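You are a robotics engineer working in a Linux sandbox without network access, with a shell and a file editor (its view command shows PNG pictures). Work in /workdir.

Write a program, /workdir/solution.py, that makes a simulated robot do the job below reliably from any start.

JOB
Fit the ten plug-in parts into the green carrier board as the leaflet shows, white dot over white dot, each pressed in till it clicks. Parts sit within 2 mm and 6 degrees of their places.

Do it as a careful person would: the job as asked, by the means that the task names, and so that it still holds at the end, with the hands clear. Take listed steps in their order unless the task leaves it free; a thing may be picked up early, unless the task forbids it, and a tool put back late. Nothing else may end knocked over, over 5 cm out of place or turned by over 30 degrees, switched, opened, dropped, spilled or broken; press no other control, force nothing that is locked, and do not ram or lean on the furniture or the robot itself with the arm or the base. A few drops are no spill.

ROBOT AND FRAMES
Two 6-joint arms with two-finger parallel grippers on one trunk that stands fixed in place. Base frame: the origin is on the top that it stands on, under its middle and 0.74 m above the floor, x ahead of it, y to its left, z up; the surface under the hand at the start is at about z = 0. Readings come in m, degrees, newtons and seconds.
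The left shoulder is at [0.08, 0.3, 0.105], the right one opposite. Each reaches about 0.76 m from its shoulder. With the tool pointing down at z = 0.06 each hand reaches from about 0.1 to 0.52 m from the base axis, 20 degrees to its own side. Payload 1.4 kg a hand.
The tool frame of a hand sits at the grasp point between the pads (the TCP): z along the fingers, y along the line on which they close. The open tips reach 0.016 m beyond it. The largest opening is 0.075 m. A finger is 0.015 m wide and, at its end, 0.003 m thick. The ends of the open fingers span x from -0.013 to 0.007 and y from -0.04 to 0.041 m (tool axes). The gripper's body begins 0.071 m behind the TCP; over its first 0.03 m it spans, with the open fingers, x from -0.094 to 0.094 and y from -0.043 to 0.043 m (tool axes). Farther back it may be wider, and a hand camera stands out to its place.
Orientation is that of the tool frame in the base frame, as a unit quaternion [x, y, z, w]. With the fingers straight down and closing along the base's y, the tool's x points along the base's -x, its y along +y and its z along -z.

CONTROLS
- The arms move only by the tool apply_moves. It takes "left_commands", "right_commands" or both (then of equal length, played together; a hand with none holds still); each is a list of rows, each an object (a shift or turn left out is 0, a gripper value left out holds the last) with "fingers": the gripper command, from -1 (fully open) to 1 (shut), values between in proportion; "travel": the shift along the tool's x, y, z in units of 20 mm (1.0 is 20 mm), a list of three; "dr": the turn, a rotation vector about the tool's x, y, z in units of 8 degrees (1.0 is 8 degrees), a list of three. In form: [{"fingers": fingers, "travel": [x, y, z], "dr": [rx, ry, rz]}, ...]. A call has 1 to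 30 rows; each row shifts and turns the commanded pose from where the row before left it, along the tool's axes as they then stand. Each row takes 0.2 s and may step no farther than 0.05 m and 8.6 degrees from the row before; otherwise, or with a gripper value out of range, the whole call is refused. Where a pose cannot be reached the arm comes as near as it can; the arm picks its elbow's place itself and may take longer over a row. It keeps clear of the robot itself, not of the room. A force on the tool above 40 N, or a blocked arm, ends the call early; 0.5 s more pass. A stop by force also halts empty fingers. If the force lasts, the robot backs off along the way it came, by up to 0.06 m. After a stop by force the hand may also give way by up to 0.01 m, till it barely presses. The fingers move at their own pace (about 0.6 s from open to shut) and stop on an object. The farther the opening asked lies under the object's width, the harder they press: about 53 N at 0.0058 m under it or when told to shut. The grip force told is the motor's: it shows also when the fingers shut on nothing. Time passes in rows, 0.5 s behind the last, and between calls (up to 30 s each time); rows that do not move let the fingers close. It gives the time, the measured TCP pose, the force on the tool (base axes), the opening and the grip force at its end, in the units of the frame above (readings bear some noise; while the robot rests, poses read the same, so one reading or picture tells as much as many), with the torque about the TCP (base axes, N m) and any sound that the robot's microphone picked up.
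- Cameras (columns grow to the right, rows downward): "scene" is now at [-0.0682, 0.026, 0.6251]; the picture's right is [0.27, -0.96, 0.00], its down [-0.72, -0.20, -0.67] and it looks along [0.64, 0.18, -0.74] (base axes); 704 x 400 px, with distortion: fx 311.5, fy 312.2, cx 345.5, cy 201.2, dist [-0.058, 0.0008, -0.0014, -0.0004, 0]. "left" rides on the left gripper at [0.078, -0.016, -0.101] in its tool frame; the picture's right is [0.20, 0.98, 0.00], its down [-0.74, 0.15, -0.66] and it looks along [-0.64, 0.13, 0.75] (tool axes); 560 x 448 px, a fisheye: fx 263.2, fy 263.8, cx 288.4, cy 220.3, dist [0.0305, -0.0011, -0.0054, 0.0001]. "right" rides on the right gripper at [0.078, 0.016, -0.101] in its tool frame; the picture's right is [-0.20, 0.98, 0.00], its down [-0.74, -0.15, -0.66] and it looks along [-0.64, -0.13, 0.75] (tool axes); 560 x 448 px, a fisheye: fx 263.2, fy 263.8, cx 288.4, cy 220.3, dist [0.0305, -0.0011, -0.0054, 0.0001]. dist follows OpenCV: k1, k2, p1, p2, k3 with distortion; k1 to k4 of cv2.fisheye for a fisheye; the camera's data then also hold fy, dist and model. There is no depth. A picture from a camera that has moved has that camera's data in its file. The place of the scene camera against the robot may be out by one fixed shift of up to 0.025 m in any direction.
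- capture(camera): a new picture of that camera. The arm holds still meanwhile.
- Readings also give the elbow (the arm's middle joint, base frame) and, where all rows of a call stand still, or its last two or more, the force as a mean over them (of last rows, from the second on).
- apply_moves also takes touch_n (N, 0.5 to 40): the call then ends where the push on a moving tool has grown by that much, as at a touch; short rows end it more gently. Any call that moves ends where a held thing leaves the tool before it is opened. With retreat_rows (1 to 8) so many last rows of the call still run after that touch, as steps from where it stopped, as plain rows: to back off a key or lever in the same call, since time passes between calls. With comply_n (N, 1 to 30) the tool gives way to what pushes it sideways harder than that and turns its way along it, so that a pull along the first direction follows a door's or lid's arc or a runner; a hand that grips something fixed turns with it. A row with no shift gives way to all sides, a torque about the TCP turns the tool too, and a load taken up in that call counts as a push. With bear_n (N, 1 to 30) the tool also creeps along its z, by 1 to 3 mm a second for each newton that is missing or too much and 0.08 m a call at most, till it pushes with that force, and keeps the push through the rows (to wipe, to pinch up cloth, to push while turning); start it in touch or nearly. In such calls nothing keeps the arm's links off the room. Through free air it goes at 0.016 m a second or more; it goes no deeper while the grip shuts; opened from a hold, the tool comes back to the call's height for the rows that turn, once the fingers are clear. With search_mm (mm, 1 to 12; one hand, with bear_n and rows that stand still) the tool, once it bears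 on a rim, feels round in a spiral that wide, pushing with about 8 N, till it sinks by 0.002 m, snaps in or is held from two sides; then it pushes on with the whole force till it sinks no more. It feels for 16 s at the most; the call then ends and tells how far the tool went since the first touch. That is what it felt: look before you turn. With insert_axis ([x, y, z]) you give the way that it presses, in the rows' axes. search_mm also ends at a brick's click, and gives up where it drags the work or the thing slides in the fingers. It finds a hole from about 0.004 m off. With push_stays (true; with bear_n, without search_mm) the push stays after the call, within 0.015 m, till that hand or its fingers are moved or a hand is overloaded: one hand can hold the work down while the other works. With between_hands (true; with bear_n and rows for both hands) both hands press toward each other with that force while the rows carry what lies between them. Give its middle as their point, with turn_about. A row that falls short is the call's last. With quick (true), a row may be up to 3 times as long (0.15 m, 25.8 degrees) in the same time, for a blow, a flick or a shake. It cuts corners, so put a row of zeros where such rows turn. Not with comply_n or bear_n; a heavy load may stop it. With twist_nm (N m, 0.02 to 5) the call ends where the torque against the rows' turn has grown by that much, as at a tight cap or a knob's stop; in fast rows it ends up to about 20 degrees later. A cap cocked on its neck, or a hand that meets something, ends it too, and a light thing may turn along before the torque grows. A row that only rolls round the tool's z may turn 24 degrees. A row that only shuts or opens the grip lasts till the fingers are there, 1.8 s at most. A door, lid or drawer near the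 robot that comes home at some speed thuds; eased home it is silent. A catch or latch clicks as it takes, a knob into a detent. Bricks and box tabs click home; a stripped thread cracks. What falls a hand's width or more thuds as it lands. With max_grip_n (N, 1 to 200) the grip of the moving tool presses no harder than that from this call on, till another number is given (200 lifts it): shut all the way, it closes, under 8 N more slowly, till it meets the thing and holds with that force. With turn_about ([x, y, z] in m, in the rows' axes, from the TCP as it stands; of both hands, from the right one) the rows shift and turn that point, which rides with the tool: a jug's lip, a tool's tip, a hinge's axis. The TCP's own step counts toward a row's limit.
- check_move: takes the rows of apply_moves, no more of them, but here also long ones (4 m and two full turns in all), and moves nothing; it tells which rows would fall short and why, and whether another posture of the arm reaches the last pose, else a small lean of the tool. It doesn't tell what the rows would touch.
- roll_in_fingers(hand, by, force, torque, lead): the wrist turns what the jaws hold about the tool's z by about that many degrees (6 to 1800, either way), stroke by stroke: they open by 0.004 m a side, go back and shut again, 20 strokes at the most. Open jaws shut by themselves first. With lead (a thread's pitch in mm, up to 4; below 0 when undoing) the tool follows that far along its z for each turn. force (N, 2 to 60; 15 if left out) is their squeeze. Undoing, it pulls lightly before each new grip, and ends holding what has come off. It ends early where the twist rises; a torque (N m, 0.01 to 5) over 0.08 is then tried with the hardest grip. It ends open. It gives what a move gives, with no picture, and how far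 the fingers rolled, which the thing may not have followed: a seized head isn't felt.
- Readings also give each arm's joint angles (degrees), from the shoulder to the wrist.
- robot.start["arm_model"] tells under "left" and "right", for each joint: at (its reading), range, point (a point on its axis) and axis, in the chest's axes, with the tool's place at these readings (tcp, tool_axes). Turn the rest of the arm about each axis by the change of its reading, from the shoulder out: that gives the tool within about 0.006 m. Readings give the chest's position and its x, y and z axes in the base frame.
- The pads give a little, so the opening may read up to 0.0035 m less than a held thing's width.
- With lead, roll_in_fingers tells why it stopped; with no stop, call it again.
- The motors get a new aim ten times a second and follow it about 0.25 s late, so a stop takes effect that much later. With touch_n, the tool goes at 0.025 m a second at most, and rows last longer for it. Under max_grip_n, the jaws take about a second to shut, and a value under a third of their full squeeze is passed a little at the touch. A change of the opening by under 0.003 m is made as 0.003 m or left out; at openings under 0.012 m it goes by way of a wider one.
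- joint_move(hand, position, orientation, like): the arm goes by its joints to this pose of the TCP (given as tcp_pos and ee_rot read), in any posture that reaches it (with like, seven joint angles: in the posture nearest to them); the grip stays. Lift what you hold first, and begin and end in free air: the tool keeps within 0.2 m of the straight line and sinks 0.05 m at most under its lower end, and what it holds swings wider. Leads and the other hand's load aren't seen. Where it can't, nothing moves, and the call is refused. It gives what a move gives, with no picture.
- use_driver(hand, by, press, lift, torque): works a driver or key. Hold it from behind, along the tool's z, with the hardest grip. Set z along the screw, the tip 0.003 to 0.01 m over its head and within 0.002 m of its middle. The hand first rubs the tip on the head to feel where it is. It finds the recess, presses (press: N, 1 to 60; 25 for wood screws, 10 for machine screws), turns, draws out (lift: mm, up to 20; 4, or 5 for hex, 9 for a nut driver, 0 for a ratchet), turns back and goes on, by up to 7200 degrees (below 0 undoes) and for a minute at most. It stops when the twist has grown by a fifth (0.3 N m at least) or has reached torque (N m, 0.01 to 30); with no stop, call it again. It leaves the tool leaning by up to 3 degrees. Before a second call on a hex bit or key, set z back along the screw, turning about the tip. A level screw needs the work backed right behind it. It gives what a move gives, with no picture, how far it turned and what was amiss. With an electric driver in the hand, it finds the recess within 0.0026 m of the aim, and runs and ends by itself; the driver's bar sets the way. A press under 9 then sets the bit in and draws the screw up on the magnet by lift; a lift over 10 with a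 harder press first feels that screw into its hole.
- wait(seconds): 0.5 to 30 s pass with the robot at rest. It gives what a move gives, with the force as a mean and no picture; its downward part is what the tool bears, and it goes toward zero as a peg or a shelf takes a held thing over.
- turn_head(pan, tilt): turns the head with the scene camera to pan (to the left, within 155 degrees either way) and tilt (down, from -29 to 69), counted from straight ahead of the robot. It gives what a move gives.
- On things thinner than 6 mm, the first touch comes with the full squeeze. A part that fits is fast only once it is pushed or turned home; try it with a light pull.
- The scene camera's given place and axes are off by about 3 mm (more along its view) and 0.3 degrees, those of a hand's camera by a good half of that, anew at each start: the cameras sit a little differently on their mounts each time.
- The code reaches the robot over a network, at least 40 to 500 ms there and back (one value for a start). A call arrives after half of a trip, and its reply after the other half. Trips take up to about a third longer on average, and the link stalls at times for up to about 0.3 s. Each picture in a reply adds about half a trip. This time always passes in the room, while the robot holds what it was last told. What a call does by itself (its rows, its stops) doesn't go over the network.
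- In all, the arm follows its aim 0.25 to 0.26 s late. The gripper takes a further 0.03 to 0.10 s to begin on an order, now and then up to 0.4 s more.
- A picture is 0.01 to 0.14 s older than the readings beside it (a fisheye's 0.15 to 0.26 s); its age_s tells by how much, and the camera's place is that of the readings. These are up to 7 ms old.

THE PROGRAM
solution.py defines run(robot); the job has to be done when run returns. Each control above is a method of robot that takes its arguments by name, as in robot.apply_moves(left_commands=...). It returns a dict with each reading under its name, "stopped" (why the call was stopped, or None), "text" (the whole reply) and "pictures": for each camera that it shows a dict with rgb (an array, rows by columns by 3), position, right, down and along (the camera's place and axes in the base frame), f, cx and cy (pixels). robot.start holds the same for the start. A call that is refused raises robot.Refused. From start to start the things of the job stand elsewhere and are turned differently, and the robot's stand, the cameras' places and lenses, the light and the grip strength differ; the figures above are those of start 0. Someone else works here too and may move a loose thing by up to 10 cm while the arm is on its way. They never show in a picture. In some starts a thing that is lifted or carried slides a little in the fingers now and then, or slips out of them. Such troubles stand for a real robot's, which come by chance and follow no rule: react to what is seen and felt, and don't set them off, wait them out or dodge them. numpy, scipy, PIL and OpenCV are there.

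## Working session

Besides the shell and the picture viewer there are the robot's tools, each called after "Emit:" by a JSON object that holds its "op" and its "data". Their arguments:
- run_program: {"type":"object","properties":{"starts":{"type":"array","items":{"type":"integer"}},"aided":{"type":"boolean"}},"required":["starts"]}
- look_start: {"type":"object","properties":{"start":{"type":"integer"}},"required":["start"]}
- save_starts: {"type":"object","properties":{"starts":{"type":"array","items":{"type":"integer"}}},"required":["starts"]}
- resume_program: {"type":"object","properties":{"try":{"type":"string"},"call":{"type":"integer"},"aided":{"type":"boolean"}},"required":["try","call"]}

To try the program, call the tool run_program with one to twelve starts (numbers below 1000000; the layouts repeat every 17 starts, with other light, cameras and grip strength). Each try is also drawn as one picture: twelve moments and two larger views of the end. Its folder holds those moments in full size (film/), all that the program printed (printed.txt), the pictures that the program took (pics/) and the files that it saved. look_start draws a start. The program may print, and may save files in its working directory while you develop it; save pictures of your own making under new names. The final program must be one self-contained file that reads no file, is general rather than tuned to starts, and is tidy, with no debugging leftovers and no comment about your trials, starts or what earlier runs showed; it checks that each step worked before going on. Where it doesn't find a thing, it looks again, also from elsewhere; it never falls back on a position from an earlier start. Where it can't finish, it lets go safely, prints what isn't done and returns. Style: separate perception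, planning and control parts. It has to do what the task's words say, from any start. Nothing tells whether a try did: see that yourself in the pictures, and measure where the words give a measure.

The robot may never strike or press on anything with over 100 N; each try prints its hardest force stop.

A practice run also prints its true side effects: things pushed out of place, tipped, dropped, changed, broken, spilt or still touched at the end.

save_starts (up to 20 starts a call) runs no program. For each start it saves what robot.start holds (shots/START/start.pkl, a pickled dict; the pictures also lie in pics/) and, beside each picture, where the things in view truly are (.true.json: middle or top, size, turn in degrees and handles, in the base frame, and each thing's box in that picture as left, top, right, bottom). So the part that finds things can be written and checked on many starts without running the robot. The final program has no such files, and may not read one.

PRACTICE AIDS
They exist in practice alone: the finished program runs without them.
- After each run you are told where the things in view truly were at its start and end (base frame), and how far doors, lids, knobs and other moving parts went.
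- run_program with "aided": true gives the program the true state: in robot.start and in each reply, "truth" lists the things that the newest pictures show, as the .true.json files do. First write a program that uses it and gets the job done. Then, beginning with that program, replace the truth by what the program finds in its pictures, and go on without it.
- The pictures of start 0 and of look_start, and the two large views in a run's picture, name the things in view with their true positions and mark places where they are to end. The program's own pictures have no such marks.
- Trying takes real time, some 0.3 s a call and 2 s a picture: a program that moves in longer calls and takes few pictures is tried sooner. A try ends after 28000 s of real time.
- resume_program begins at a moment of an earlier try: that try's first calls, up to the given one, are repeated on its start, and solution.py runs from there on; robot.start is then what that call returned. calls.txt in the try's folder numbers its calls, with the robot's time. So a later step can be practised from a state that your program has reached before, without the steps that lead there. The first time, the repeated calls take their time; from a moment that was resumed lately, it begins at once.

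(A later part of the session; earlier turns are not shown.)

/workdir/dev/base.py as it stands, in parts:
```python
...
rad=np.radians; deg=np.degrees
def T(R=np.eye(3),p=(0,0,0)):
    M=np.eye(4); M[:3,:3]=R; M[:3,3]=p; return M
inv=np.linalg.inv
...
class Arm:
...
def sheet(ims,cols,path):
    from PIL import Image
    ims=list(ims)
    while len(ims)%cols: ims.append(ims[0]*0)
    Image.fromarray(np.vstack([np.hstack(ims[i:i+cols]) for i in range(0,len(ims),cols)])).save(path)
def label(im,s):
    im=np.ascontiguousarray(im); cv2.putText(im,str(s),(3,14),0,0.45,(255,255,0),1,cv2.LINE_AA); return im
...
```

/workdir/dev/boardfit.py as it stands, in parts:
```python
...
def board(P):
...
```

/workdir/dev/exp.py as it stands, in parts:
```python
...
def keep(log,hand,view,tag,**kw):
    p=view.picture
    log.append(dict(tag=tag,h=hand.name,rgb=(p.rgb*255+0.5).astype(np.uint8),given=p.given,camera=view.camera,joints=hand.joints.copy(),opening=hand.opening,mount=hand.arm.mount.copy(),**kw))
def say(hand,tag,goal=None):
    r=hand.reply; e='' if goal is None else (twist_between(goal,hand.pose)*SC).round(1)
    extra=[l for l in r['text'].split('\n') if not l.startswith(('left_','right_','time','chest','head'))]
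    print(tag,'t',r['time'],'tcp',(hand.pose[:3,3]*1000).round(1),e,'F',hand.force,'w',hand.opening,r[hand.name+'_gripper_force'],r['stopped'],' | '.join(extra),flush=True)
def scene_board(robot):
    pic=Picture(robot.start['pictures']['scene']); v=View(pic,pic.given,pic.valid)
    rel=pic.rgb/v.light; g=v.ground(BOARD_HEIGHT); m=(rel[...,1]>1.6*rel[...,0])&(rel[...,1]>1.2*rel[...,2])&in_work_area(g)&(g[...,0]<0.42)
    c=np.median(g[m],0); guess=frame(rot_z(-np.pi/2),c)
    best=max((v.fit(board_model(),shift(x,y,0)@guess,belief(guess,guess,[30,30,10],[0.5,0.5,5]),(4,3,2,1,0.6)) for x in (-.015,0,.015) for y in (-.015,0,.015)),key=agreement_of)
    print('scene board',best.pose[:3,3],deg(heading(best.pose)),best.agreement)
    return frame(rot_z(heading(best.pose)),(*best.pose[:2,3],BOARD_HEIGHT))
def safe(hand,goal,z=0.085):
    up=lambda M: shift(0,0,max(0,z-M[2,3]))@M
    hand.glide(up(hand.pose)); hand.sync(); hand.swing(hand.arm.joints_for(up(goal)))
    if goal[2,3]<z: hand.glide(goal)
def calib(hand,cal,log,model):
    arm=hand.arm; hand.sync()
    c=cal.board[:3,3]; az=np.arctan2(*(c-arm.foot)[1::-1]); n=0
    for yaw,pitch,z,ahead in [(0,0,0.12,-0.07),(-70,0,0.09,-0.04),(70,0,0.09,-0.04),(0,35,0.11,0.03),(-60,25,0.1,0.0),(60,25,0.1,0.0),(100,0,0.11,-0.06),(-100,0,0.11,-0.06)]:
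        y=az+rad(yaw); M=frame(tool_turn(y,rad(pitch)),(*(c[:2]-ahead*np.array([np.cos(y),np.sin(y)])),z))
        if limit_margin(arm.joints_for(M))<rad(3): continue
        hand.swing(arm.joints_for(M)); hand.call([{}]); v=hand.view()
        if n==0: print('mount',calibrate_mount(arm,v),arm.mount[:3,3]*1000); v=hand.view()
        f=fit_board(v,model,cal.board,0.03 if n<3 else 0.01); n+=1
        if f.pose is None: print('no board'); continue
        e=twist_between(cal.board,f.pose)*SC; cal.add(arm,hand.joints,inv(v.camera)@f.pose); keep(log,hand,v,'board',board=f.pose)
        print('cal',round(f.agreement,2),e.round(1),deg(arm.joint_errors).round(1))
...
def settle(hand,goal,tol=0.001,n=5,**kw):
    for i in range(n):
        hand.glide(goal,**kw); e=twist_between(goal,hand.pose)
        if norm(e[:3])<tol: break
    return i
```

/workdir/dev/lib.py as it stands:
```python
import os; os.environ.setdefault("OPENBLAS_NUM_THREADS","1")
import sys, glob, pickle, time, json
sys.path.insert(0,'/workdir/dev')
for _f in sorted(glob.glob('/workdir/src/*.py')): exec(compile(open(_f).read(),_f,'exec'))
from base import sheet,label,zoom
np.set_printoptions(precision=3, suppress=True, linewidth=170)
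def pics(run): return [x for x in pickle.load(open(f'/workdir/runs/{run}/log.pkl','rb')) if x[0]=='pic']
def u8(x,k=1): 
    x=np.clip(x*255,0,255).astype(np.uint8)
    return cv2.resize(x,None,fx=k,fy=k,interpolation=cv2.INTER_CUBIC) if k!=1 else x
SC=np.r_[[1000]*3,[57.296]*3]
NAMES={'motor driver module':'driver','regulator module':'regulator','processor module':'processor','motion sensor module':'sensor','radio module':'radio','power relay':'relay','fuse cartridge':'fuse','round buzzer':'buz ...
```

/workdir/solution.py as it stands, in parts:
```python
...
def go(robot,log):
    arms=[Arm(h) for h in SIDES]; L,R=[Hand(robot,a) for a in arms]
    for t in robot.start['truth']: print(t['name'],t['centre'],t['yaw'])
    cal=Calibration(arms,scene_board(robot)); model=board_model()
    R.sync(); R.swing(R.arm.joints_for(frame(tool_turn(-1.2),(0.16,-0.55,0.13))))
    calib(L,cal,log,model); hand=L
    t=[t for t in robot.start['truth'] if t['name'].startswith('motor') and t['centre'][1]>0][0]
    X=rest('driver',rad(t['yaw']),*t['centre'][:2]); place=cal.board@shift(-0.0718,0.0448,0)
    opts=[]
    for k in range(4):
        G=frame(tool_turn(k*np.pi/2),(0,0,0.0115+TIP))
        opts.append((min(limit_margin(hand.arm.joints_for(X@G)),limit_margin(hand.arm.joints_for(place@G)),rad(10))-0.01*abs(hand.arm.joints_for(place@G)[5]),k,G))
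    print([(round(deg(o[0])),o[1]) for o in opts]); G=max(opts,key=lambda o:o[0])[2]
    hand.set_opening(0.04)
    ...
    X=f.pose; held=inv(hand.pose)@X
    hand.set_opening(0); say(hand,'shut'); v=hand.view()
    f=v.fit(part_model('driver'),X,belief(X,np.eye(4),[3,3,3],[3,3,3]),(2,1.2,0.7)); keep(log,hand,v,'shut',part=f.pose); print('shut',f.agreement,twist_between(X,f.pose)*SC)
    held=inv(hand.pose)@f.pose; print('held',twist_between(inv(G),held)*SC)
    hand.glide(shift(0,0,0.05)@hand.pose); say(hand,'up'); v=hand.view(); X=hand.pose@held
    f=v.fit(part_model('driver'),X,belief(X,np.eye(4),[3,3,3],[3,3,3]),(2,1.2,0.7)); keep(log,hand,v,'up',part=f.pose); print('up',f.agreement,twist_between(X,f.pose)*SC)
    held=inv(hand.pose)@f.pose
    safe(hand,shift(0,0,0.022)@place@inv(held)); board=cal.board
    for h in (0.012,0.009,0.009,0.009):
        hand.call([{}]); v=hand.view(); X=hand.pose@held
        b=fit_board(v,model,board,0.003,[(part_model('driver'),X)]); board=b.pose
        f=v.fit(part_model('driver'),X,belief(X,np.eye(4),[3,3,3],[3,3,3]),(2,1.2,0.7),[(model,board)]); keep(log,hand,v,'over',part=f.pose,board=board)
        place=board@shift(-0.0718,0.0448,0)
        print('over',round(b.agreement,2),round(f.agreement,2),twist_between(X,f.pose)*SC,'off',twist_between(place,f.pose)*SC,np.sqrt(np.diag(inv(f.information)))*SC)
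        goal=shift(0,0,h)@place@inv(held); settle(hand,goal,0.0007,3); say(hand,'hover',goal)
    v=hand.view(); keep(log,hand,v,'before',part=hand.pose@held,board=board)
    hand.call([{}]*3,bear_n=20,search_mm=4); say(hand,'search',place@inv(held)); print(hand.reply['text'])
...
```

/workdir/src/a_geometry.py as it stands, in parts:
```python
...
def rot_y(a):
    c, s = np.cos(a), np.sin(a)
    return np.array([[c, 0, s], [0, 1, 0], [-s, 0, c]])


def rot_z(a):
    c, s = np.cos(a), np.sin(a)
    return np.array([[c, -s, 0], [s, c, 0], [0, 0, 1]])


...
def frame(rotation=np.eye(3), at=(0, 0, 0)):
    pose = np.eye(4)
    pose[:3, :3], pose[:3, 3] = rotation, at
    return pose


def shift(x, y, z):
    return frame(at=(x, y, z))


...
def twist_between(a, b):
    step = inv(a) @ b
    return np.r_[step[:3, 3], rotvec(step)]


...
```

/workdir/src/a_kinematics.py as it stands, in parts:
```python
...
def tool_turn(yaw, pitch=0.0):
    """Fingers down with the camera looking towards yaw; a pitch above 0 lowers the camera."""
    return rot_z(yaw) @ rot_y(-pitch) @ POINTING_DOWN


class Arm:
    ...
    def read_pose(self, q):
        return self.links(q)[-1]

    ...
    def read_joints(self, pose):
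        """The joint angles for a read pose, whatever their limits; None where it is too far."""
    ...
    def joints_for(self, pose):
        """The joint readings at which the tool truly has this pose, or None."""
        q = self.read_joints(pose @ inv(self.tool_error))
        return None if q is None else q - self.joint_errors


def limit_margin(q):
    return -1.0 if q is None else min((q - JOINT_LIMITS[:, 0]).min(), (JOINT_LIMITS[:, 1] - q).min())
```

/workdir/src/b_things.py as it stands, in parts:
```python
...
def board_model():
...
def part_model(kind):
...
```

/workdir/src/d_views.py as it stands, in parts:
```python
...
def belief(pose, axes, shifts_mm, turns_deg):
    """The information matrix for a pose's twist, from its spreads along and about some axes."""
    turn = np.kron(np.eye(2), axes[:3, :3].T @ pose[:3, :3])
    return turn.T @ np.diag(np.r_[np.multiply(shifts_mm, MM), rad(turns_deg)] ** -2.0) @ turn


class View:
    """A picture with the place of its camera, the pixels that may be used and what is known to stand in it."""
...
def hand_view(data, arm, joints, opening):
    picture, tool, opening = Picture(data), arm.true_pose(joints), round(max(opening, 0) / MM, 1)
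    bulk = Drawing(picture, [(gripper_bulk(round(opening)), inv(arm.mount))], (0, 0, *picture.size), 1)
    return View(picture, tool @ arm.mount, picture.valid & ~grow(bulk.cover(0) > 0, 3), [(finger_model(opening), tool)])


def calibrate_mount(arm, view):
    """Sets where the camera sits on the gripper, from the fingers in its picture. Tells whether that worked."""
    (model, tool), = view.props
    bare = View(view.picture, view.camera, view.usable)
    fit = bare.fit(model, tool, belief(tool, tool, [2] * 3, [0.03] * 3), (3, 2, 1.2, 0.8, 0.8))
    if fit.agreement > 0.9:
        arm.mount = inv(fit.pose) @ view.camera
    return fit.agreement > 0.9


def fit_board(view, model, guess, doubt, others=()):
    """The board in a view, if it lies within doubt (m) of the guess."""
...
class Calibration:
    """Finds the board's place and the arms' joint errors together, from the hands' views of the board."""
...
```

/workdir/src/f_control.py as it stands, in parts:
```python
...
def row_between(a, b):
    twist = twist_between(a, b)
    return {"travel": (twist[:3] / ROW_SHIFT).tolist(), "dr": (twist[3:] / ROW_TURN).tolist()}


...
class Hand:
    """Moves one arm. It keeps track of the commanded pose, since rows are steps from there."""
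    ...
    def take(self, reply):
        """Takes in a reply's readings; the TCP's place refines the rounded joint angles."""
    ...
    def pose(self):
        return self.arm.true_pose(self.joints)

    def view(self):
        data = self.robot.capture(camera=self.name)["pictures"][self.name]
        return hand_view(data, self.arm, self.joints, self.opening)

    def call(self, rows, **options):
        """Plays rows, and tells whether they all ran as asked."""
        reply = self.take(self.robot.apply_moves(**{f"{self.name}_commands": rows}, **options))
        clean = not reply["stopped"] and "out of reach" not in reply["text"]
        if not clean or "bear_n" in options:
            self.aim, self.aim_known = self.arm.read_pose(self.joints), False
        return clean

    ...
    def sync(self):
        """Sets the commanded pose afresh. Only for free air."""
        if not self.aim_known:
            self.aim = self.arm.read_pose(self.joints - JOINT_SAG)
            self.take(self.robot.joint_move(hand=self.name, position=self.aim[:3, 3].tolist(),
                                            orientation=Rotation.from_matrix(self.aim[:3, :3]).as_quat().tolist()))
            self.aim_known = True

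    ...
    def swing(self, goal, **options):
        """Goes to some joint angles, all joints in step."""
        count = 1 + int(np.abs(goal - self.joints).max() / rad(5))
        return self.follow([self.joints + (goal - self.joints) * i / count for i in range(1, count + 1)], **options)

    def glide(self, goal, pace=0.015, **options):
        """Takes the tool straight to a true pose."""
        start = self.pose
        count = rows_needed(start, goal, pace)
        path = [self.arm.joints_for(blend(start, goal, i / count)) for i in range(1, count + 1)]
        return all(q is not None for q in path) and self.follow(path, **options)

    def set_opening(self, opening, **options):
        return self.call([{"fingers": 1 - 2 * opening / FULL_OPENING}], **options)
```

```bash
cd /workdir; head -c 4500 runs/007_start6/printed.txt | tail -c 4000; cd dev; cat > show.py <<'E'
from lib import *
run=sys.argv[1]; log=pickle.load(open(glob.glob(f'/workdir/runs/{run}*/log.pkl')[0],'rb'))
sel=eval(sys.argv[2]) if len(sys.argv)>2 else [i for i,x in enumerate(log) if x['tag']!='board']
ims=[label(cv2.resize(np.ascontiguousarray(log[i]['rgb'][110:270,190:390][::-1,::-1]),None,fx=2,fy=2,interpolation=cv2.INTER_CUBIC),f"{i} {log[i]['tag']}") for i in sel]
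ims=[(255*np.clip((i/255.)**0.8*1.15,0,1)).astype(np.uint8) for i in ims]
sheet(ims,4,'/workdir/pics/s.png')
E
python show.py 007
```

```text
332 -0.019  0.024] -89.97810916967931 0.8747174143791199
mount False [  78.  -16. -101.]
cal 0.89 [  6.6 -20.4   1.1   0.9  -3.5  -1.9] [-1.4  0.4  0.6  2.   1.3  0.5]
cal 0.95 [-2.8 -0.6 -0.6  0.3 -0.3  0.3] [-0.8  0.6  0.3  2.5  1.1  1. ]
cal 0.95 [ 0.1 -0.6 -0.7  0.3  0.3  0.1] [-0.1  0.8  0.   2.7  1.1  1.7]
cal 0.85 [-0.9  3.1 -1.3 -0.3 -0.3  0.2] [-0.1  0.4  0.4  2.7  1.2  1.6]
cal 0.95 [ 1.  -1.  -0.1  0.4  0.  -0.1] [-0.2  0.2  0.7  2.6  1.1  1.6]
cal 0.95 [-0.3 -0.6 -0.  -0.1 -0.3  0.2] [-0.   0.2  0.6  2.7  1.2  1.7]
cal 0.88 [ 1.1  1.2  0.   0.2 -0.2 -0.2] [-0.   0.2  0.6  2.7  1.2  1.7]
[(10, 0), (10, 1), (-5, 2), (-47, 3)]
found 0.8704221248626709 [ 0.371  0.166 -0.   ] -125.30909901840052
above t 71.6 tcp [372.6 167.6  42.8] [-0.1  2.3 -0.4 -0.3 -0.5 -0.4] F [ 7.5 -3.8  1. ] w 0.04 0.0 None left joints allow a turn about the tool's z of: [110.0, -130.0]
at t 72.8 tcp [371.8 166.7  27.4] [ 0.   1.  -0.1  0.1 -0.4  0.1] F [-4.6  2.   1.3] w 0.04 0.0 None left joints allow a turn about the tool's z of: [110.0, -130.0]
at 0.8018495440483093 [ 0.782 -0.4    1.066 -0.118  0.376 -0.243]
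shut t 74.4 tcp [371.3 166.6  25.7]  F [-1.5  1.5  1.6] w 0.0141 51.3 None left joints allow a turn about the tool's z of: [110.0, -130.0]
shut 0.8197794556617737 [-1.514 -0.088 -0.206  0.961  0.971  0.87 ]
held [-0.163 -0.109  2.545  0.733  1.45   0.725]
up t 76.4 tcp [370.3 167.5  76.7]  F [-2.3  1.9 -4.9] w 0.0141 50.8 None left joints allow a turn about the tool's z of: [110.0, -130.0]
up 0.9126936197280884 [-0.035  0.251 -1.99  -5.044 -0.488 -0.673]
over 0.95 0.93 [ 0.11  -0.286  0.899  2.107  0.089 -0.006] off [ 0.443  2.115 22.725  2.174 -0.537 -0.006] [0.123 0.352 0.457 1.168 0.416 0.333]
hover t 86.9 tcp [344.8  65.9  55.8] [ 0.7  2.7  0.9 -0.2  0.3 -0.4] F [-4.1  3.  -2.1] w 0.0141 51.1 None left joints allow a turn about the tool's z of: [160.0, -80.0]
over 0.95 0.92 [ 0.247 -0.843  1.293  1.697 -0.18   0.157] off [-1.847 -1.431 12.677  1.578 -0.043  0.413] [0.128 0.381 0.441 1.149 0.439 0.377]
hover t 91.7 tcp [346.9  63.9  53.1] [-1.4  0.3  0.4  0.  -0.2 -0.1] F [-1.8  0.6  0.2] w 0.0141 51.5 None left joints allow a turn about the tool's z of: [160.0, -80.0]
over 0.95 0.92 [ 0.503 -0.596  0.413  0.601 -1.27  -0.156] off [ 0.069  1.01   9.266  0.747 -1.319 -0.012] [0.122 0.345 0.392 1.188 0.395 0.36 ]
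hover t 96.4 tcp [344.8  65.5  52. ] [ 0.7  1.8  1.1 -0.1  0.5 -0.1] F [-6.3  4.2 -2.4] w 0.0141 51.0 None left joints allow a turn about the tool's z of: [160.0, -80.0]
over 0.95 0.88 [ 0.465 -2.136  1.759 -0.936 -0.651  0.727] off [-0.793 -2.507  9.619 -1.14  -0.576  0.78 ] [0.12  0.363 0.416 1.052 0.426 0.377]
hover t 101.2 tcp [345.7  63.4  54. ] [-0.8  0.2 -0.3 -0.  -0.1 -0.1] F [-1.8  0.6 -1. ] w 0.0141 51.3 None left joints allow a turn about the tool's z of: [160.0, -80.0]
search t 120.7 tcp [345.7  63.6  42.9] [-0.6  0.4  1.9  0.4  0.2  0.5] F [-5.4  3.8 11. ] w 0.0141 50.7 None left joints allow a turn about the tool's z of: [160.0, -80.0] | the left tool went since the first touch: [0.0001, 0.0003, -0.0003]
time: 120.7
left_tcp_pos: [0.3538, 0.0532, 0.0474]
left_ee_rot: [0.021, 0.998, -0.034, 0.054]
left_wrist_force: [-5.4, 3.8, 11.0]
left_mean force: [-1.64, 1.88, 10.37]
left_torque: [0.03, 0.02, 0.13]
left_width: 0.0141
left_gripper_force: 50.7
left_joint angles: [36.5, 27.4, 0.0, 87.6, 57.7, 90.4, 34.0]
left_elbow: [0.1739, 0.216, 0.3401]
right_tcp_pos: [0.1592, -0.5514, 0.1309]
right_ee_rot: [0.567, 0.824, -0.005, 0.008]
right_wrist_force: [0.1, -0.4, -1.0]
right_mean force: [0.2, -0.8, -0.03]
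right_torque: [0.02, 0.0, 0.04]
right_width: 0.075
right_gripper_force: 0.0
right_joint angles: [-68.6, 8.2, 0.0, 94.3, 76.5, 90.0, 0.6]
right_elbow: [0.081, -0.3539, 0.366]
left joints allow a turn about the tool's z of: [160.0, -80.0]
the left tool went since the first touch: [0.0001, 0.0003, -0.0003]
chest position: [-0.0, 0.0, 0.105]
chest axes: [[1.0, 0.0, 0.0001], [0.0, 1.0, 0.0], [-0.0001, 0.0, 1.0]]
head pan, tilt: 
```

View /workdir/pics/s.png

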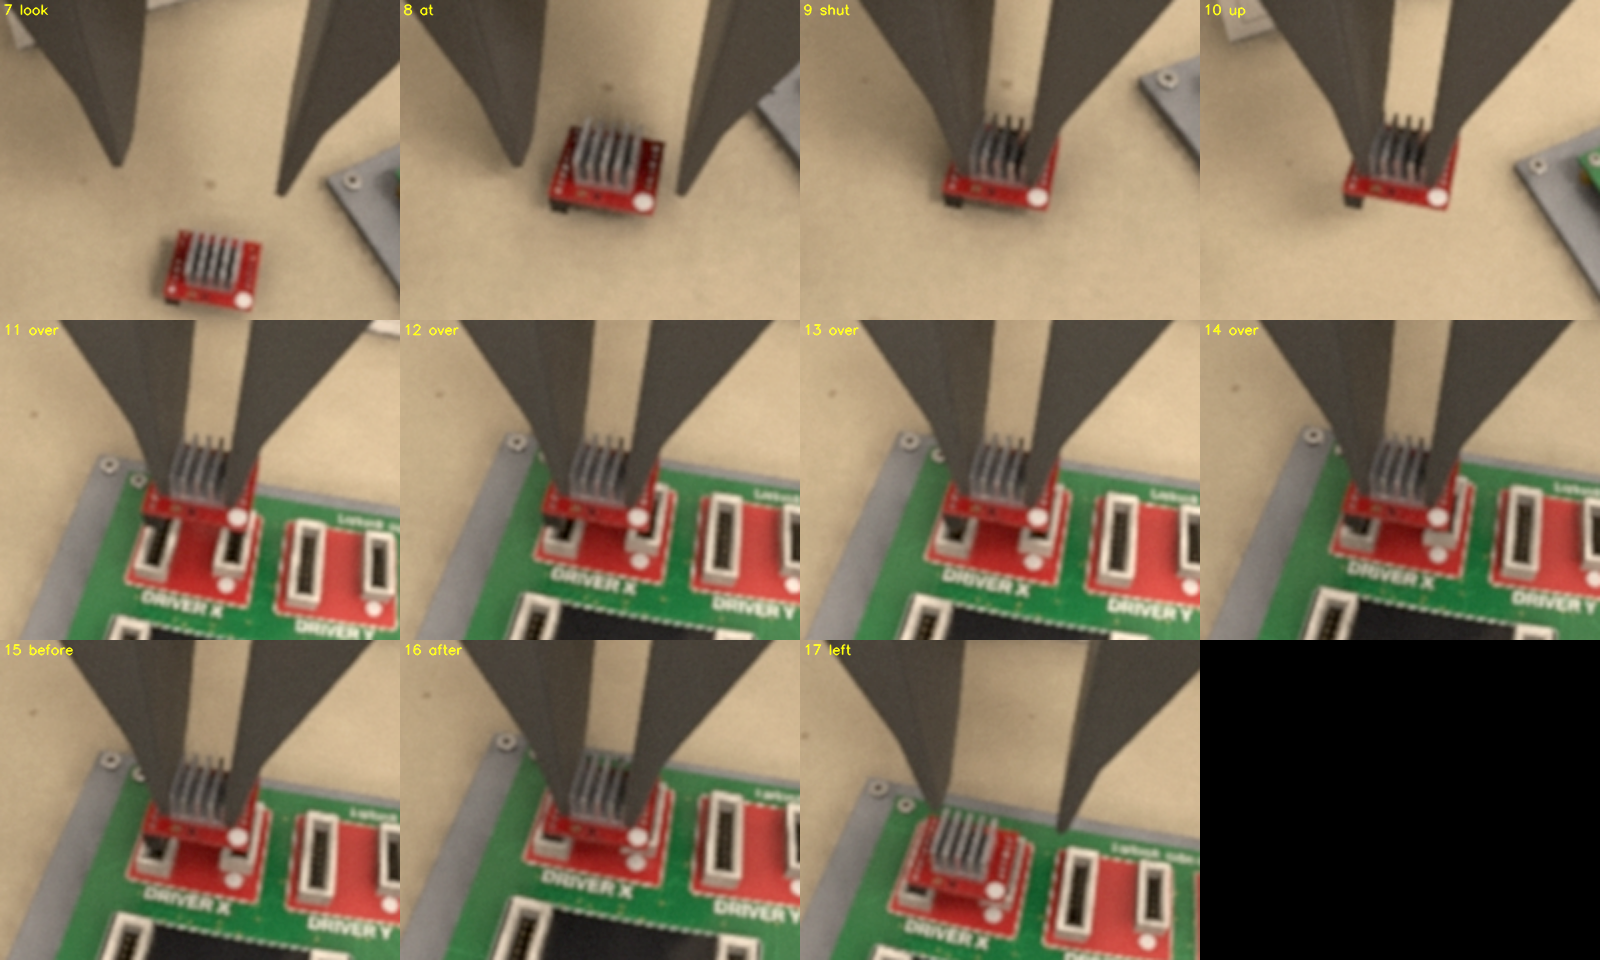

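```bash
cd /workdir; python - <<'E'
s=open('solution.py').read()
s=s[:s.index("    for h in (0.012,0.009,0.009,0.009):")]
s=s.replace("    calib(L,cal,log,model); hand=L","""    L.sync(); L.swing(L.arm.joints_for(frame(tool_turn(1.0),(0.22,0.5,0.11)))); v=L.view(); print('mount',calibrate_mount(L.arm,v),L.arm.mount[:3,3]*1000)
    calib(L,cal,log,model); hand=L""")
s+='''    rng=np.random.default_rng(0); P=shift(-0.0718,0.0448,0)
    def where(tag):
        nonlocal board
        v=hand.view(); X=hand.pose@held
        b=fit_board(v,model,board,0.003,[(part_model('driver'),X)]); board=b.pose
        f=v.fit(part_model('driver'),X,belief(X,np.eye(4),[3,3,3],[3,3,3]),(2,1.2,0.7),[(model,board)]); keep(log,hand,v,tag,part=f.pose,board=board)
        return (twist_between(board@P,X)*SC).round(1),(twist_between(X,f.pose)*SC).round(1)
    def jm(goal):
        hand.aim=hand.arm.read_pose(hand.arm.joints_for(goal)); hand.aim_known=True
        hand.take(robot.joint_move(hand=hand.name,position=hand.aim[:3,3].tolist(),orientation=Rotation.from_matrix(hand.aim[:3,:3]).as_quat().tolist()))
    where('first')
    for i in range(22):
        off=np.r_[rng.uniform(-2,2,2)*(i>1),9]*MM
        goal=board@P@shift(*off)@inv(held); settle(hand,goal,0.001,2)
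        a,_=where('hover'); t0=hand.reply['time']
        hand.call([{}]*5,bear_n=5); t1=hand.reply['time']; F=hand.force
        b,c=where('down'); say(hand,'   ')
        goal=shift(0,0,0.02)@hand.pose; jm(goal)
        print(i,'from',a,'to',b,'inhand',c,'dt',round(t1-t0,1),'jm',(twist_between(goal,hand.pose)*SC).round(1),round(hand.reply['time']-t1,1))
    goal=board@P@shift(0,0,0.009)@inv(held); settle(hand,goal,0.0007,5); print(where('hover'))
    for n in (5,10,15,20,25,30):
        hand.call([{}]*5,bear_n=n); say(hand,f'press {n}'); print(where('press'))
    hand.set_opening(0.03); say(hand,'open'); goal=shift(0,0,0.03)@hand.pose; jm(goal); say(hand,'left',goal)
    v=hand.view(); keep(log,hand,v,'left',part=board@P,board=board)
'''
open('solution.py','w').write(s)
s=open('dev/exp.py').read()
s=s.replace("('left_','right_','time','chest','head')","('left_','right_','time','chest','head','left joints','right joints')")
s=s.replace("        if n==0: print('mount',calibrate_mount(arm,v),arm.mount[:3,3]*1000); v=hand.view()\n","")
open('dev/exp.py','w').write(s)
E
cat runs/007_start6/calls.txt | tail -22 | cut -c1-200
```

```text
47 86.9 s apply_moves
48 87.9 s apply_moves
49 88.3 s capture
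50 89.8 s apply_moves
51 90.7 s apply_moves
52 91.7 s apply_moves
53 92.7 s apply_moves
54 93.0 s capture
55 94.5 s apply_moves
56 95.5 s apply_moves
57 96.4 s apply_moves
58 97.4 s apply_moves
59 97.7 s capture
60 99.2 s apply_moves
61 100.2 s apply_moves
62 101.2 s apply_moves
63 101.5 s capture
64 120.7 s apply_moves
65 120.9 s capture
66 122.6 s apply_moves
67 124.0 s apply_moves
68 124.3 s capture
```

Emit:
{"op": "run_program", "data": {"starts": [6], "aided": true}}

```text
start 6: the program ran to its end; ended at 258 s after 200 calls; force stops 1, the hardest at 40 N; side effects: none; picture: runs/008_start6/film.png
truly, at the start (base frame, m): motor driver module middle [0.129, -0.169, 0.011], turned -113.0 degrees; motor driver module middle [0.385, 0.164, 0.011], turned -126.0 degrees; motor driver module middle [0.198, -0.15, 0.011], turned -30.0 degrees; regulator module middle [0.125, 0.209, 0.01], turned 67.0 degrees; processor module middle [0.171, -0.015, 0.007], turned -165.0 degrees; motion sensor module middle [0.264, 0.21, 0.009], turned 171.0 degrees; radio module middle [0.477, -0.104, 0.01], turned 108.0 degrees; power relay middle [0.236, -0.28, 0.009], turned 17.0 degrees; fuse cartridge middle [0.143, 0.124, 0.005], turned 72.0 degrees; round buzzer middle [0.221, -0.22, 0.009], turned 50.0 degrees; leaflet middle [0.617, -0.009, 0.133], turned -90.0 degrees
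truly, at the end (base frame, m): motor driver module middle [0.129, -0.169, 0.011], turned -113.0 degrees; motor driver module middle [0.361, 0.062, 0.028], turned -91.0 degrees; motor driver module middle [0.198, -0.15, 0.011], turned -30.0 degrees; regulator module middle [0.125, 0.209, 0.01], turned 67.0 degrees; processor module middle [0.171, -0.015, 0.007], turned -165.0 degrees; motion sensor module middle [0.264, 0.21, 0.009], turned 171.0 degrees; radio module middle [0.477, -0.104, 0.01], turned 108.0 degrees; power relay middle [0.236, -0.28, 0.009], turned 17.0 degrees; fuse cartridge middle [0.143, 0.124, 0.005], turned 72.0 degrees; round buzzer middle [0.221, -0.22, 0.009], turned 50.0 degrees; leaflet middle [0.617, -0.009, 0.133], turned -90.0 degrees
] inhand [ 0.2 -0.6  1.1  1.1 -0.2  0.1] dt 2.5 jm [ 1.2  0.1  5.9 -0.3  0.5  0.1] 1.7
    t 218.4 tcp [345.1  62.7  51.6]  F [ 3.5 -3.   5.6] w 0.0141 50.7 None 
19 from [ 0.6 -1.6  8.7 -0.3  0.2  0.1] to [ 0.3 -1.9  6.2 -0.3  0.2  0.1] inhand [ 0.3  0.2 -0.7  0.1 -1.2  0.5] dt 2.5 jm [ 1.8  1.1  6.6 -0.5  0.6  0. ] 1.8
    t 225.1 tcp [344.3  62.9  51.2]  F [ 2.3 -2.3  6.4] w 0.0141 50.7 None 
20 from [-0.1 -2.3  8.9 -0.2  0.1  0.1] to [-0.3 -2.7  6.2 -0.5  0.4  0.1] inhand [ 0.4 -0.2  0.6  1.8 -0.8 -0. ] dt 2.6 jm [ 0.4  1.4  5.2 -0.4  0.5 -0. ] 1.8
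    t 231.6 tcp [344.6  62.3  51.3]  F [ 3.1 -1.   7.2] w 0.0141 50.7 None 
21 from [ 0.8 -2.2  8.8 -0.2 -0.1  0.1] to [ 0.7 -2.4  6.3 -0.2 -0.1  0.1] inhand [ 0.2  0.2 -1.  -0.5 -0.8  0.2] dt 2.6 jm [ 1.8  1.2  6.4 -0.5  0.7  0. ] 1.7
(array([ 0.7,  0.2,  8.2, -0.1, -0.1,  0. ]), array([ 0.2, -0.4, -0.1, -0.2, -0.6,  0.5]))
press 5 t 241.1 tcp [346.9  63.2  50.1]  F [ 1.2 -1.6  5.4] w 0.0141 50.7 None 
(array([ 0.4, -0.2,  5. , -0. , -0.1,  0. ]), array([ 0.2,  0.1, -0.6,  0. , -1. ,  0.5]))
press 10 t 243.7 tcp [346.8  62.9  49.6]  F [ 4.5 -1.9 10.2] w 0.0141 51.4 None 
(array([ 0.3, -0.1,  4.9, -0. , -0.2,  0. ]), array([ 0.3,  0. , -0.6, -0.3, -1.1,  0.4]))
press 15 t 246.2 tcp [347.2  63.   48.5]  F [ 4.4 -2.8 14. ] w 0.0141 51.1 None 
(array([ 0.3,  0.2,  4.6,  0.2, -0.3, -0. ]), array([ 0.2, -0. , -0.6, -0.2, -1. ,  0.7]))
press 20 t 248.8 tcp [347.1  62.9  47.2]  F [ 2.7 -1.5 17.2] w 0.0141 50.4 None 
(array([ 0.3,  0.5,  4.3,  0.6, -0.5, -0.1]), array([ 0.1, -0.2, -0.3, -0.2, -0.6,  0.5]))
press 25 t 251.4 tcp [347.6  63.2  41.7]  F [ 1.9 -0.4 21.7] w 0.0141 50.6 None heard: snap
(array([-0. ,  1.2, -0.8,  0.8, -0.5, -0.2]), array([ 0.3, -0.9,  1.7,  0.6, -0.1, -0.1]))
press 30 t 254.1 tcp [347.2  63.   40.1]  F [-0.3  1.2 27.6] w 0.0141 50.6 None 
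(array([ 0. ,  1.4, -0.9,  1. , -0.6, -0.2]), array([ 0.3, -1.3,  2.1, -0.1,  0.2, -0.4]))
open t 256.0 tcp [345.   61.7  43.2]  F [-0.7  1.4  0.8] w 0.0242 0.1 stopped in row 1 (left hand): the force on the tool passed its limit at 40 N (the readings are from after the stop); the commanded pose is now the measured one stops so far: 1, the hardest at 40 N | stopped in row 1 (left hand): the force on the tool passed its limit at 40 N (the readings are from after the stop); the commanded pose is now the measured one
left t 257.0 tcp [344.4  63.4  64.8] [ 1.2  1.9  8.3 -0.6  0.8 -0.1] F [ 0.7 -1.1 -3. ] w 0.0221 0.0 None stops so far: 1, the hardest at 40 N
```

```bash
cd /workdir; grep -E "mount|held|from|^up|^shut" runs/008_start6/printed.txt | cut -c1-190; grep "^    t" runs/008_start6/printed.txt | head -8; cd dev; python show.py 008 "[-9,-8,-7,-4,-3,-2,-1,-10]"
```

```text
mount False [  78.  -16. -101.]
shut t 83.3 tcp [372.6 166.2  27.8]  F [-0.4  2.   0.5] w 0.0141 50.5 None 
shut 0.8029207587242126 [-2.074 -0.525  0.474 -0.024  1.37   1.205]
held [-0.14  -1.579  1.34  -0.209  1.594  1.237]
up t 85.3 tcp [373.6 167.1  78.7]  F [-2.4  1.2 -3.3] w 0.0141 50.7 None 
up 0.9082141518592834 [ 0.043  0.682 -1.918 -3.251 -0.679 -1.011]
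0 from [-1.8 -0.6  8.8 -0.4  0.2  0.1] to [ 0.7  1.6  5.5  0.2 -0.2  0. ] inhand [ 0.2  0.5 -0.4  2.3 -0.5  0.1] dt 2.6 jm [ 1.   0.8  6.4 -0.3  0.5 -0. ] 1.8
1 from [ 0.5  1.1  7.7  0.1 -0.1 -0. ] to [-0.2  0.5  1.5  0.2 -0.1 -0. ] inhand [ 0.6 -0.  -0.5 -0.1 -1.8 -0.4] dt 2.6 jm [ 0.8  0.5  6.8 -0.3  0.4  0.1] 1.7
2 from [ 0.9  2.1 10.6  0.1 -0.   0.1] to [-0.1  0.4  3.  -0.1  0.2 -0. ] inhand [ 0.3 -0.5  0.8  1.2 -0.6  0.3] dt 2.6 jm [ 0.3  1.2  6.  -0.4  0.4 -0.1] 1.9
3 from [ 1.2  1.4  7.9 -0.  -0.1 -0.1] to [-0.1  0.4  1.7 -0.1  0.1 -0.1] inhand [ 0.6 -0.1 -0.4 -0.3 -1.7 -0.2] dt 2.7 jm [ 2.   1.   7.1 -0.5  0.6  0.1] 1.8
4 from [-0.9  0.4  8.  -0.3  0.2 -0.1] to [-0.4  0.3  2.1 -0.2  0.  -0.1] inhand [ 0.5 -0.4  0.4  0.5 -1.2  0.1] dt 2.6 jm [ 1.5  0.9  6.9 -0.4  0.6  0. ] 1.8
5 from [ 0.5 -1.5  8.2 -0.  -0.   0. ] to [-0.1 -2.3  6.3 -0.2  0.   0. ] inhand [ 0.2  0.1  0.2  1.4 -0.5  0.2] dt 2.6 jm [ 0.9  0.7  5.9 -0.3  0.6 -0.1] 1.8
6 from [-0.5 -2.8  8.6 -0.2  0.2  0.1] to [-1.6 -4.4  6.  -0.5  0.4  0.1] inhand [ 0.5 -1.1  1.9  1.1 -0.7 -0.9] dt 2.5 jm [ 1.6  1.7  6.5 -0.5  0.7  0. ] 1.9
7 from [-0.1 -2.2  9.2 -0.2  0.1  0.1] to [ 0.9 -0.8  5.7  0.1 -0.1  0.1] inhand [ 0.1 -0.  -0.2 -0.1 -0.2 -0.1] dt 2.5 jm [ 1.5  1.3  6.2 -0.5  0.6 -0. ] 1.9
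8 from [ 1.9  0.7  9.7  0.1 -0.1  0.1] to [ 0.8 -0.7  5.5 -0.   0.   0.1] inhand [ 0.1  0.1 -0.8 -0.7 -0.7  0.3] dt 2.5 jm [ 1.8  0.1  5.9 -0.4  0.5  0.2] 1.8
9 from [-1.   0.2  6.4  0.1 -0.   0.1] to [-0.3  0.6  1.4  0.4 -0.3  0.1] inhand [ 0.5 -0.  -0.   0.7 -1.3  0. ] dt 2.5 jm [ 1.   1.1  6.3 -0.4  0.5 -0.1] 1.9
10 from [-2.5 -2.6  8.3 -0.3  0.1  0.1] to [-3.3 -3.7  6.2 -0.4  0.2  0.1] inhand [ 0.2 -0.7  1.2  1.2  0.1 -0.1] dt 2.6 jm [ 0.8  0.5  5.7 -0.3  0.6 -0. ] 1.9
11 from [-0.3 -0.3  7.8 -0.5  0.   0.1] to [-0.1  0.4  1.1 -0.6  0.2  0.1] inhand [ 0.5 -0.6  0.4 -0.2 -1.1 -0.1] dt 2.6 jm [ 2.2  0.9  6.7 -0.5  0.6  0.1] 1.7
12 from [ 0.2  0.9  8.9 -0.1 -0.2  0.1] to [-0.1  0.6  1.5  0.1 -0.3  0.1] inhand [ 0.5 -0.1  0.2  0.8 -1.2 -0.1] dt 2.6 jm [ 1.   0.7  6.1 -0.3  0.6 -0.1] 1.8
13 from [ 0.8  1.9  9.1 -0.2  0.2  0. ] to [-0.8 -0.3  4.8 -0.6  0.5  0. ] inhand [ 0.9 -0.6  0.5  0.3 -2.7 -0.1] dt 2.5 jm [ 1.2  0.9  6.1 -0.4  0.5 -0. ] 1.9
14 from [-1.8 -1.6  8.7 -0.4  0.4  0. ] to [-1.9 -1.8  6.  -0.7  0.6 -0. ] inhand [ 0.5 -0.8  1.2  0.8 -1.1 -0.4] dt 2.6 jm [ 1.1  1.6  5.9 -0.4  0.5  0. ] 1.9
15 from [-1.3 -1.5  8.8 -0.1  0.1  0.1] to [-2.7 -3.6  6.1 -0.4  0.4  0.1] inhand [ 0.3 -0.9  1.1 -0.  -0.3 -0.3] dt 2.6 jm [ 1.8  0.8  6.7 -0.4  0.6  0. ] 1.8
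16 from [-1.9  0.9  8.1 -0.3  0.3  0.1] to [-2.6 -0.2  6.1 -0.6  0.5  0.1] inhand [ 0.1 -0.9  0.9  0.  -0.2  0.9] dt 2.6 jm [ 1.2  1.1  6.2 -0.4  0.6 -0.1] 1.9
17 from [-0.8 -0.   8.2  0.   0.  -0.2] to [-2.5 -2.3  6.1 -0.4  0.3 -0.2] inhand [ 0.1 -0.6  1.   1.2 -0.2  0.2] dt 2.6 jm [-0.   1.3  4.  -0.4  0.5 -0.2] 1.8
18 from [-0.4  0.5  9.3 -0.1  0.1 -0.1] to [-2.4 -2.4  6.  -0.6  0.4 -0.1] inhand [ 0.2 -0.6  1.1  1.1 -0.2  0.1] dt 2.5 jm [ 1.2  0.1  5.9 -0.3  0.5  0.1] 1.7
19 from [ 0.6 -1.6  8.7 -0.3  0.2  0.1] to [ 0.3 -1.9  6.2 -0.3  0.2  0.1] inhand [ 0.3  0.2 -0.7  0.1 -1.2  0.5] dt 2.5 jm [ 1.8  1.1  6.6 -0.5  0.6  0. ] 1.8
20 from [-0.1 -2.3  8.9 -0.2  0.1  0.1] to [-0.3 -2.7  6.2 -0.5  0.4  0.1] inhand [ 0.4 -0.2  0.6  1.8 -0.8 -0. ] dt 2.6 jm [ 0.4  1.4  5.2 -0.4  0.5 -0. ] 1.8
21 from [ 0.8 -2.2  8.8 -0.2 -0.1  0.1] to [ 0.7 -2.4  6.3 -0.2 -0.1  0.1] inhand [ 0.2  0.2 -1.  -0.5 -0.8  0.2] dt 2.6 jm [ 1.8  1.2  6.4 -0.5  0.7  0. ] 1.7
open t 256.0 tcp [345.   61.7  43.2]  F [-0.7  1.4  0.8] w 0.0242 0.1 stopped in row 1 (left hand): the force on the tool passed its limit at 40 N (the readings are from after the stop); the
    t 96.3 tcp [347.9  61.9  50.9]  F [ 2.  -0.2  2.8] w 0.0141 51.2 None 
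    t 102.8 tcp [347.2  63.2  47.2]  F [ 3.5 -0.5  2.7] w 0.0141 51.8 None 
    t 109.1 tcp [346.9  62.6  48. ]  F [ 1.  -0.6  2.5] w 0.0141 50.9 None 
    t 115.6 tcp [347.7  63.6  47. ]  F [ 1.1 -1.5  0.2] w 0.0141 51.1 None 
    t 122.1 tcp [347.7  64.1  47.5]  F [ 3.1 -1.9  2.7] w 0.0141 51.0 None 
    t 128.5 tcp [344.3  62.8  51.6]  F [ 5.2 -3.6  5.5] w 0.0141 51.2 None 
    t 134.8 tcp [342.8  64.2  51.3]  F [ 3.3 -2.9  6.1] w 0.0141 51.2 None 
    t 141.3 tcp [346.1  62.3  50.9]  F [ 3.1 -1.2  5.7] w 0.0141 50.9 None 
```

View /workdir/pics/s.png

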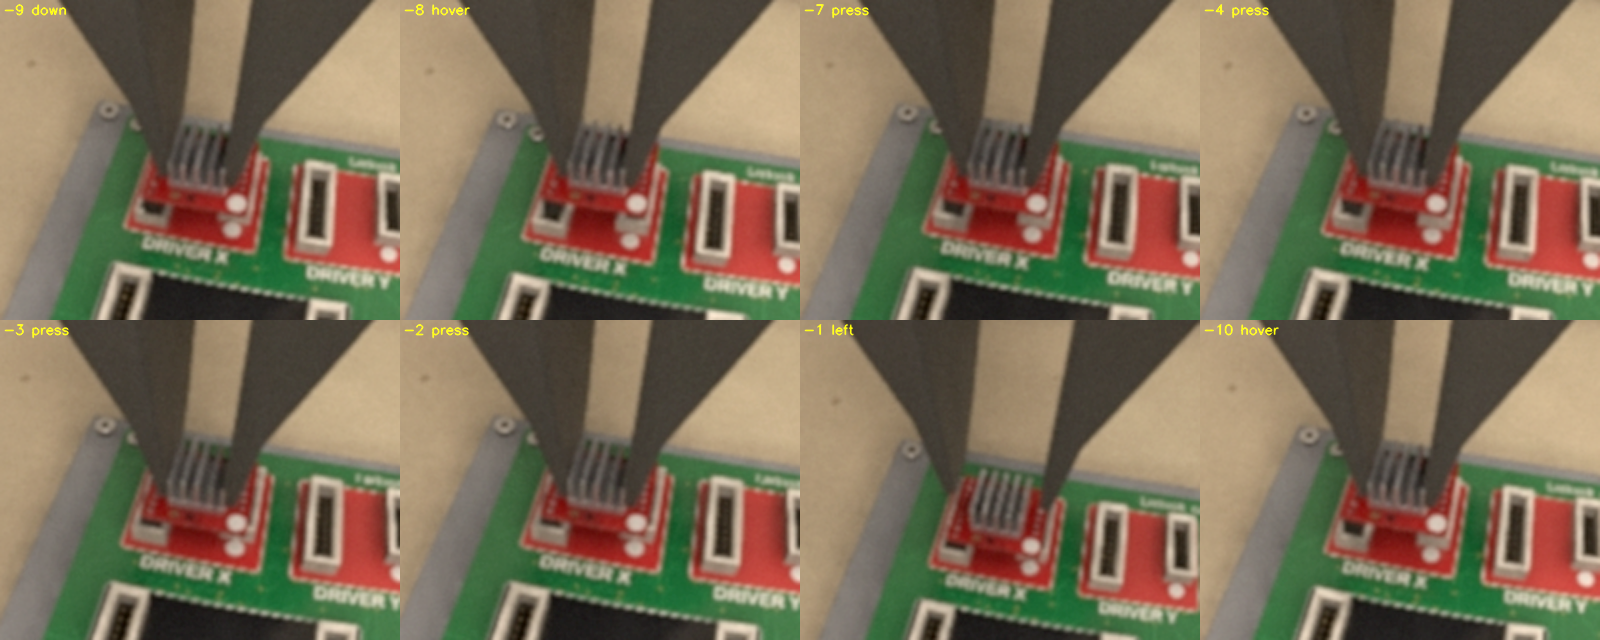

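```bash
cd /workdir/dev; cat > t5.py <<'E'
from lib import *
for st in range(17):
    s=pickle.load(open(f'../shots/{st}/start.pkl','rb')); out=[]
    for h in SIDES:
        arm=Arm(h); q=np.delete(rad(s[h+'_joint angles']),2); view=hand_view(s['pictures'][h],arm,q,s[h+'_width'])
        (model,tool),=view.props; bare=View(view.picture,view.camera,view.usable)
        fit=bare.fit(model,tool,belief(tool,tool,[2]*3,[0.03]*3),(3,2,1.2,0.8,0.8))
        out+=[round(fit.agreement,3),((inv(fit.pose)@view.camera)[:3,3]*1000).round(1),view.light.round(2)]
    print(st,*out)
E
python t5.py
```

```text
0 0.862 [  79.7  -17.5 -102.9] [0.51 0.46 0.35] 0.929 [ 77.9  15.7 -99.5] [0.64 0.58 0.45]
1 0.927 [  79.2  -16.5 -100.6] [0.42 0.37 0.3 ] 0.895 [  81.1   16.9 -104.8] [0.48 0.43 0.35]
2 0.867 [  76.9  -15.8 -100.4] [0.64 0.58 0.46] 0.901 [  76.8   17.4 -101. ] [0.57 0.51 0.4 ]
3 0.916 [  78.7  -16.9 -101.5] [0.63 0.54 0.4 ] 0.911 [ 76.6  16.3 -98. ] [0.74 0.64 0.47]
4 0.928 [ 77.3 -15.4 -98.8] [0.51 0.44 0.33] 0.913 [  79.    17.4 -100.4] [0.53 0.45 0.34]
5 0.907 [  78.7  -14.5 -100.8] [0.55 0.48 0.38] 0.921 [ 79.   18.8 -98.9] [0.56 0.49 0.38]
6 0.929 [ 76.  -15.8 -98.8] [0.54 0.45 0.34] 0.918 [  79.8   15.6 -102. ] [0.56 0.48 0.35]
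7 0.93 [ 78.5 -16.4 -99.7] [0.53 0.46 0.35] 0.764 [  77.6   17.4 -101.3] [0.53 0.47 0.36]
8 0.879 [  77.1  -17.2 -101.2] [0.61 0.55 0.43] 0.913 [ 76.3  15.6 -96.2] [0.52 0.46 0.36]
9 0.903 [ 77.8 -15.5 -98.5] [0.45 0.39 0.29] 0.919 [  80.1   17.  -102.5] [0.49 0.42 0.31]
10 0.914 [  78.   -17.6 -102. ] [0.54 0.47 0.35] 0.901 [ 76.2  13.6 -98.8] [0.54 0.49 0.37]
11 0.862 [ 74.5 -15.  -97.2] [0.57 0.5  0.36] 0.919 [  78.7   16.4 -102.6] [0.67 0.57 0.42]
12 0.894 [ 76.6 -14.9 -98.1] [0.46 0.42 0.34] 0.904 [  77.    17.1 -100. ] [0.49 0.44 0.35]
13 0.899 [  77.2  -14.1 -100.7] [0.58 0.48 0.36] 0.918 [  77.1   14.5 -100. ] [0.53 0.46 0.36]
14 0.87 [  78.5  -14.8 -103.8] [0.46 0.36 0.27] 0.92 [  78.3   17.2 -100.8] [0.52 0.45 0.35]
15 0.916 [  78.7  -17.7 -102. ] [0.56 0.52 0.42] 0.923 [  81.7   16.7 -103.9] [0.59 0.55 0.44]
16 0.88 [  78.4  -16.2 -100.5] [0.44 0.4  0.31] 0.933 [  81.5   16.4 -106.1] [0.5  0.46 0.37]
```

```bash
cd /workdir; sed -i 's/fit.agreement > 0.9/fit.agreement > 0.85/' src/d_views.py; cat > solution.py <<'E'
import sys; sys.path.insert(0,'/workdir/dev')
from exp import *
def run(robot):
    log=[]
    try: go(robot,log)
    finally: pickle.dump(log,open('log.pkl','wb'))
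def go(robot,log):
    arms=[Arm(h) for h in SIDES]; L,R=[Hand(robot,a) for a in arms]
    cal=Calibration(arms,scene_board(robot)); model=board_model()
    R.sync(); R.swing(R.arm.joints_for(frame(tool_turn(-1.2),(0.16,-0.55,0.13))))
    L.sync(); L.swing(L.arm.joints_for(frame(tool_turn(0.5),(0.3,0.42,0.11))))
    arm=L.arm; data=[]
    for az in (0,-90):
      for pitch in (-30,-15,0,20):
        for roll in range(-110,111,37 if az else 22):
            d=np.array([np.cos(rad(az)),np.sin(rad(az)),0])
            P=[frame(rot_z(rad(az))@rot_y(-rad(pitch))@tool_turn(rad(roll)),np.r_[arm.foot[:2],0.026]+d*r) for r in np.arange(0.19,0.055,-0.006)]
            P=[p for p in P if limit_margin(arm.read_joints(p))>rad(1)]
            if len(P)<2: continue
            q0=arm.read_joints(L.aim); q1=arm.read_joints(P[0])
            pre=[arm.read_pose(q0+(q1-q0)*s) for s in (0.2,0.4,0.6,0.8)]
            S=[L.aim]+pre+P
            r=robot.check_move(left_commands=[row_between(a,b) for a,b in zip(S,S[1:])])
            data.append((az,pitch,roll,S[1:],r['text']))
            print('chk',az,pitch,roll,round(norm(P[0][:2,3]-arm.foot[:2]),3),round(norm(P[-1][:2,3]-arm.foot[:2]),3),r['text'][:330].replace('\n',' | '))
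    pickle.dump(data,open('chk.pkl','wb'))
    v=L.view(); print('mount',calibrate_mount(L.arm,v),L.arm.mount[:3,3]*1000)
    calib(L,cal,log,model); hand=L
    hand.set_opening(0.025)
    def touch(M,tag,n=4):
        safe(hand,M,0.09); down=hand.pose[:3,:3].T@-UP
        hand.call([{}]*10,bear_n=n,insert_axis=down.tolist()); say(hand,tag); v=hand.view()
        b=fit_board(v,model,cal.board,0.003); keep(log,hand,v,tag,board=b.pose)
        print('   tilt',deg(np.arccos(-hand.pose[2,2])).round(1),'by board',None if b.pose is None else ((cal.board@inv(b.pose)@hand.pose)[:3,3]*1000).round(1))
        hand.call([{}]*3,bear_n=1,insert_axis=down.tolist()); say(hand,'   relieved')
        g=shift(0,0,0.04)@hand.pose; hand.glide(g); say(hand,'   lifted',g)
    b=cal.board
    touch(b@frame(tool_turn(np.pi/2),(-0.029,-0.045,0.032)),'board')
    touch(b@frame(tool_turn(np.pi/2),(-0.03,0.078,0.025)),'plate')
    touch(b@frame(tool_turn(np.pi/2),(-0.03,0.11,0.012)),'table')
    for pitch in (-48,-43,-38,-30,40,50,55,60):
        yaw=(-60 if pitch>0 else 100)
        best=max(((limit_margin(arm.joints_for(frame(tool_turn(rad(y),rad(pitch)),(0.3,0.42,0.03)))),y) for y in (range(-100,-50,10) if pitch>0 else range(70,140,10))))
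        print(pitch,deg(best[0]),best[1])
        touch(frame(tool_turn(rad(best[1]),rad(pitch)),(0.3,0.42,0.05)),f'pitch {pitch}')
E
sed -i 's/(-0.03,0.11,0.012)/(-0.03,0.11,0.014)/' solution.py
```

```text
(no output)
```

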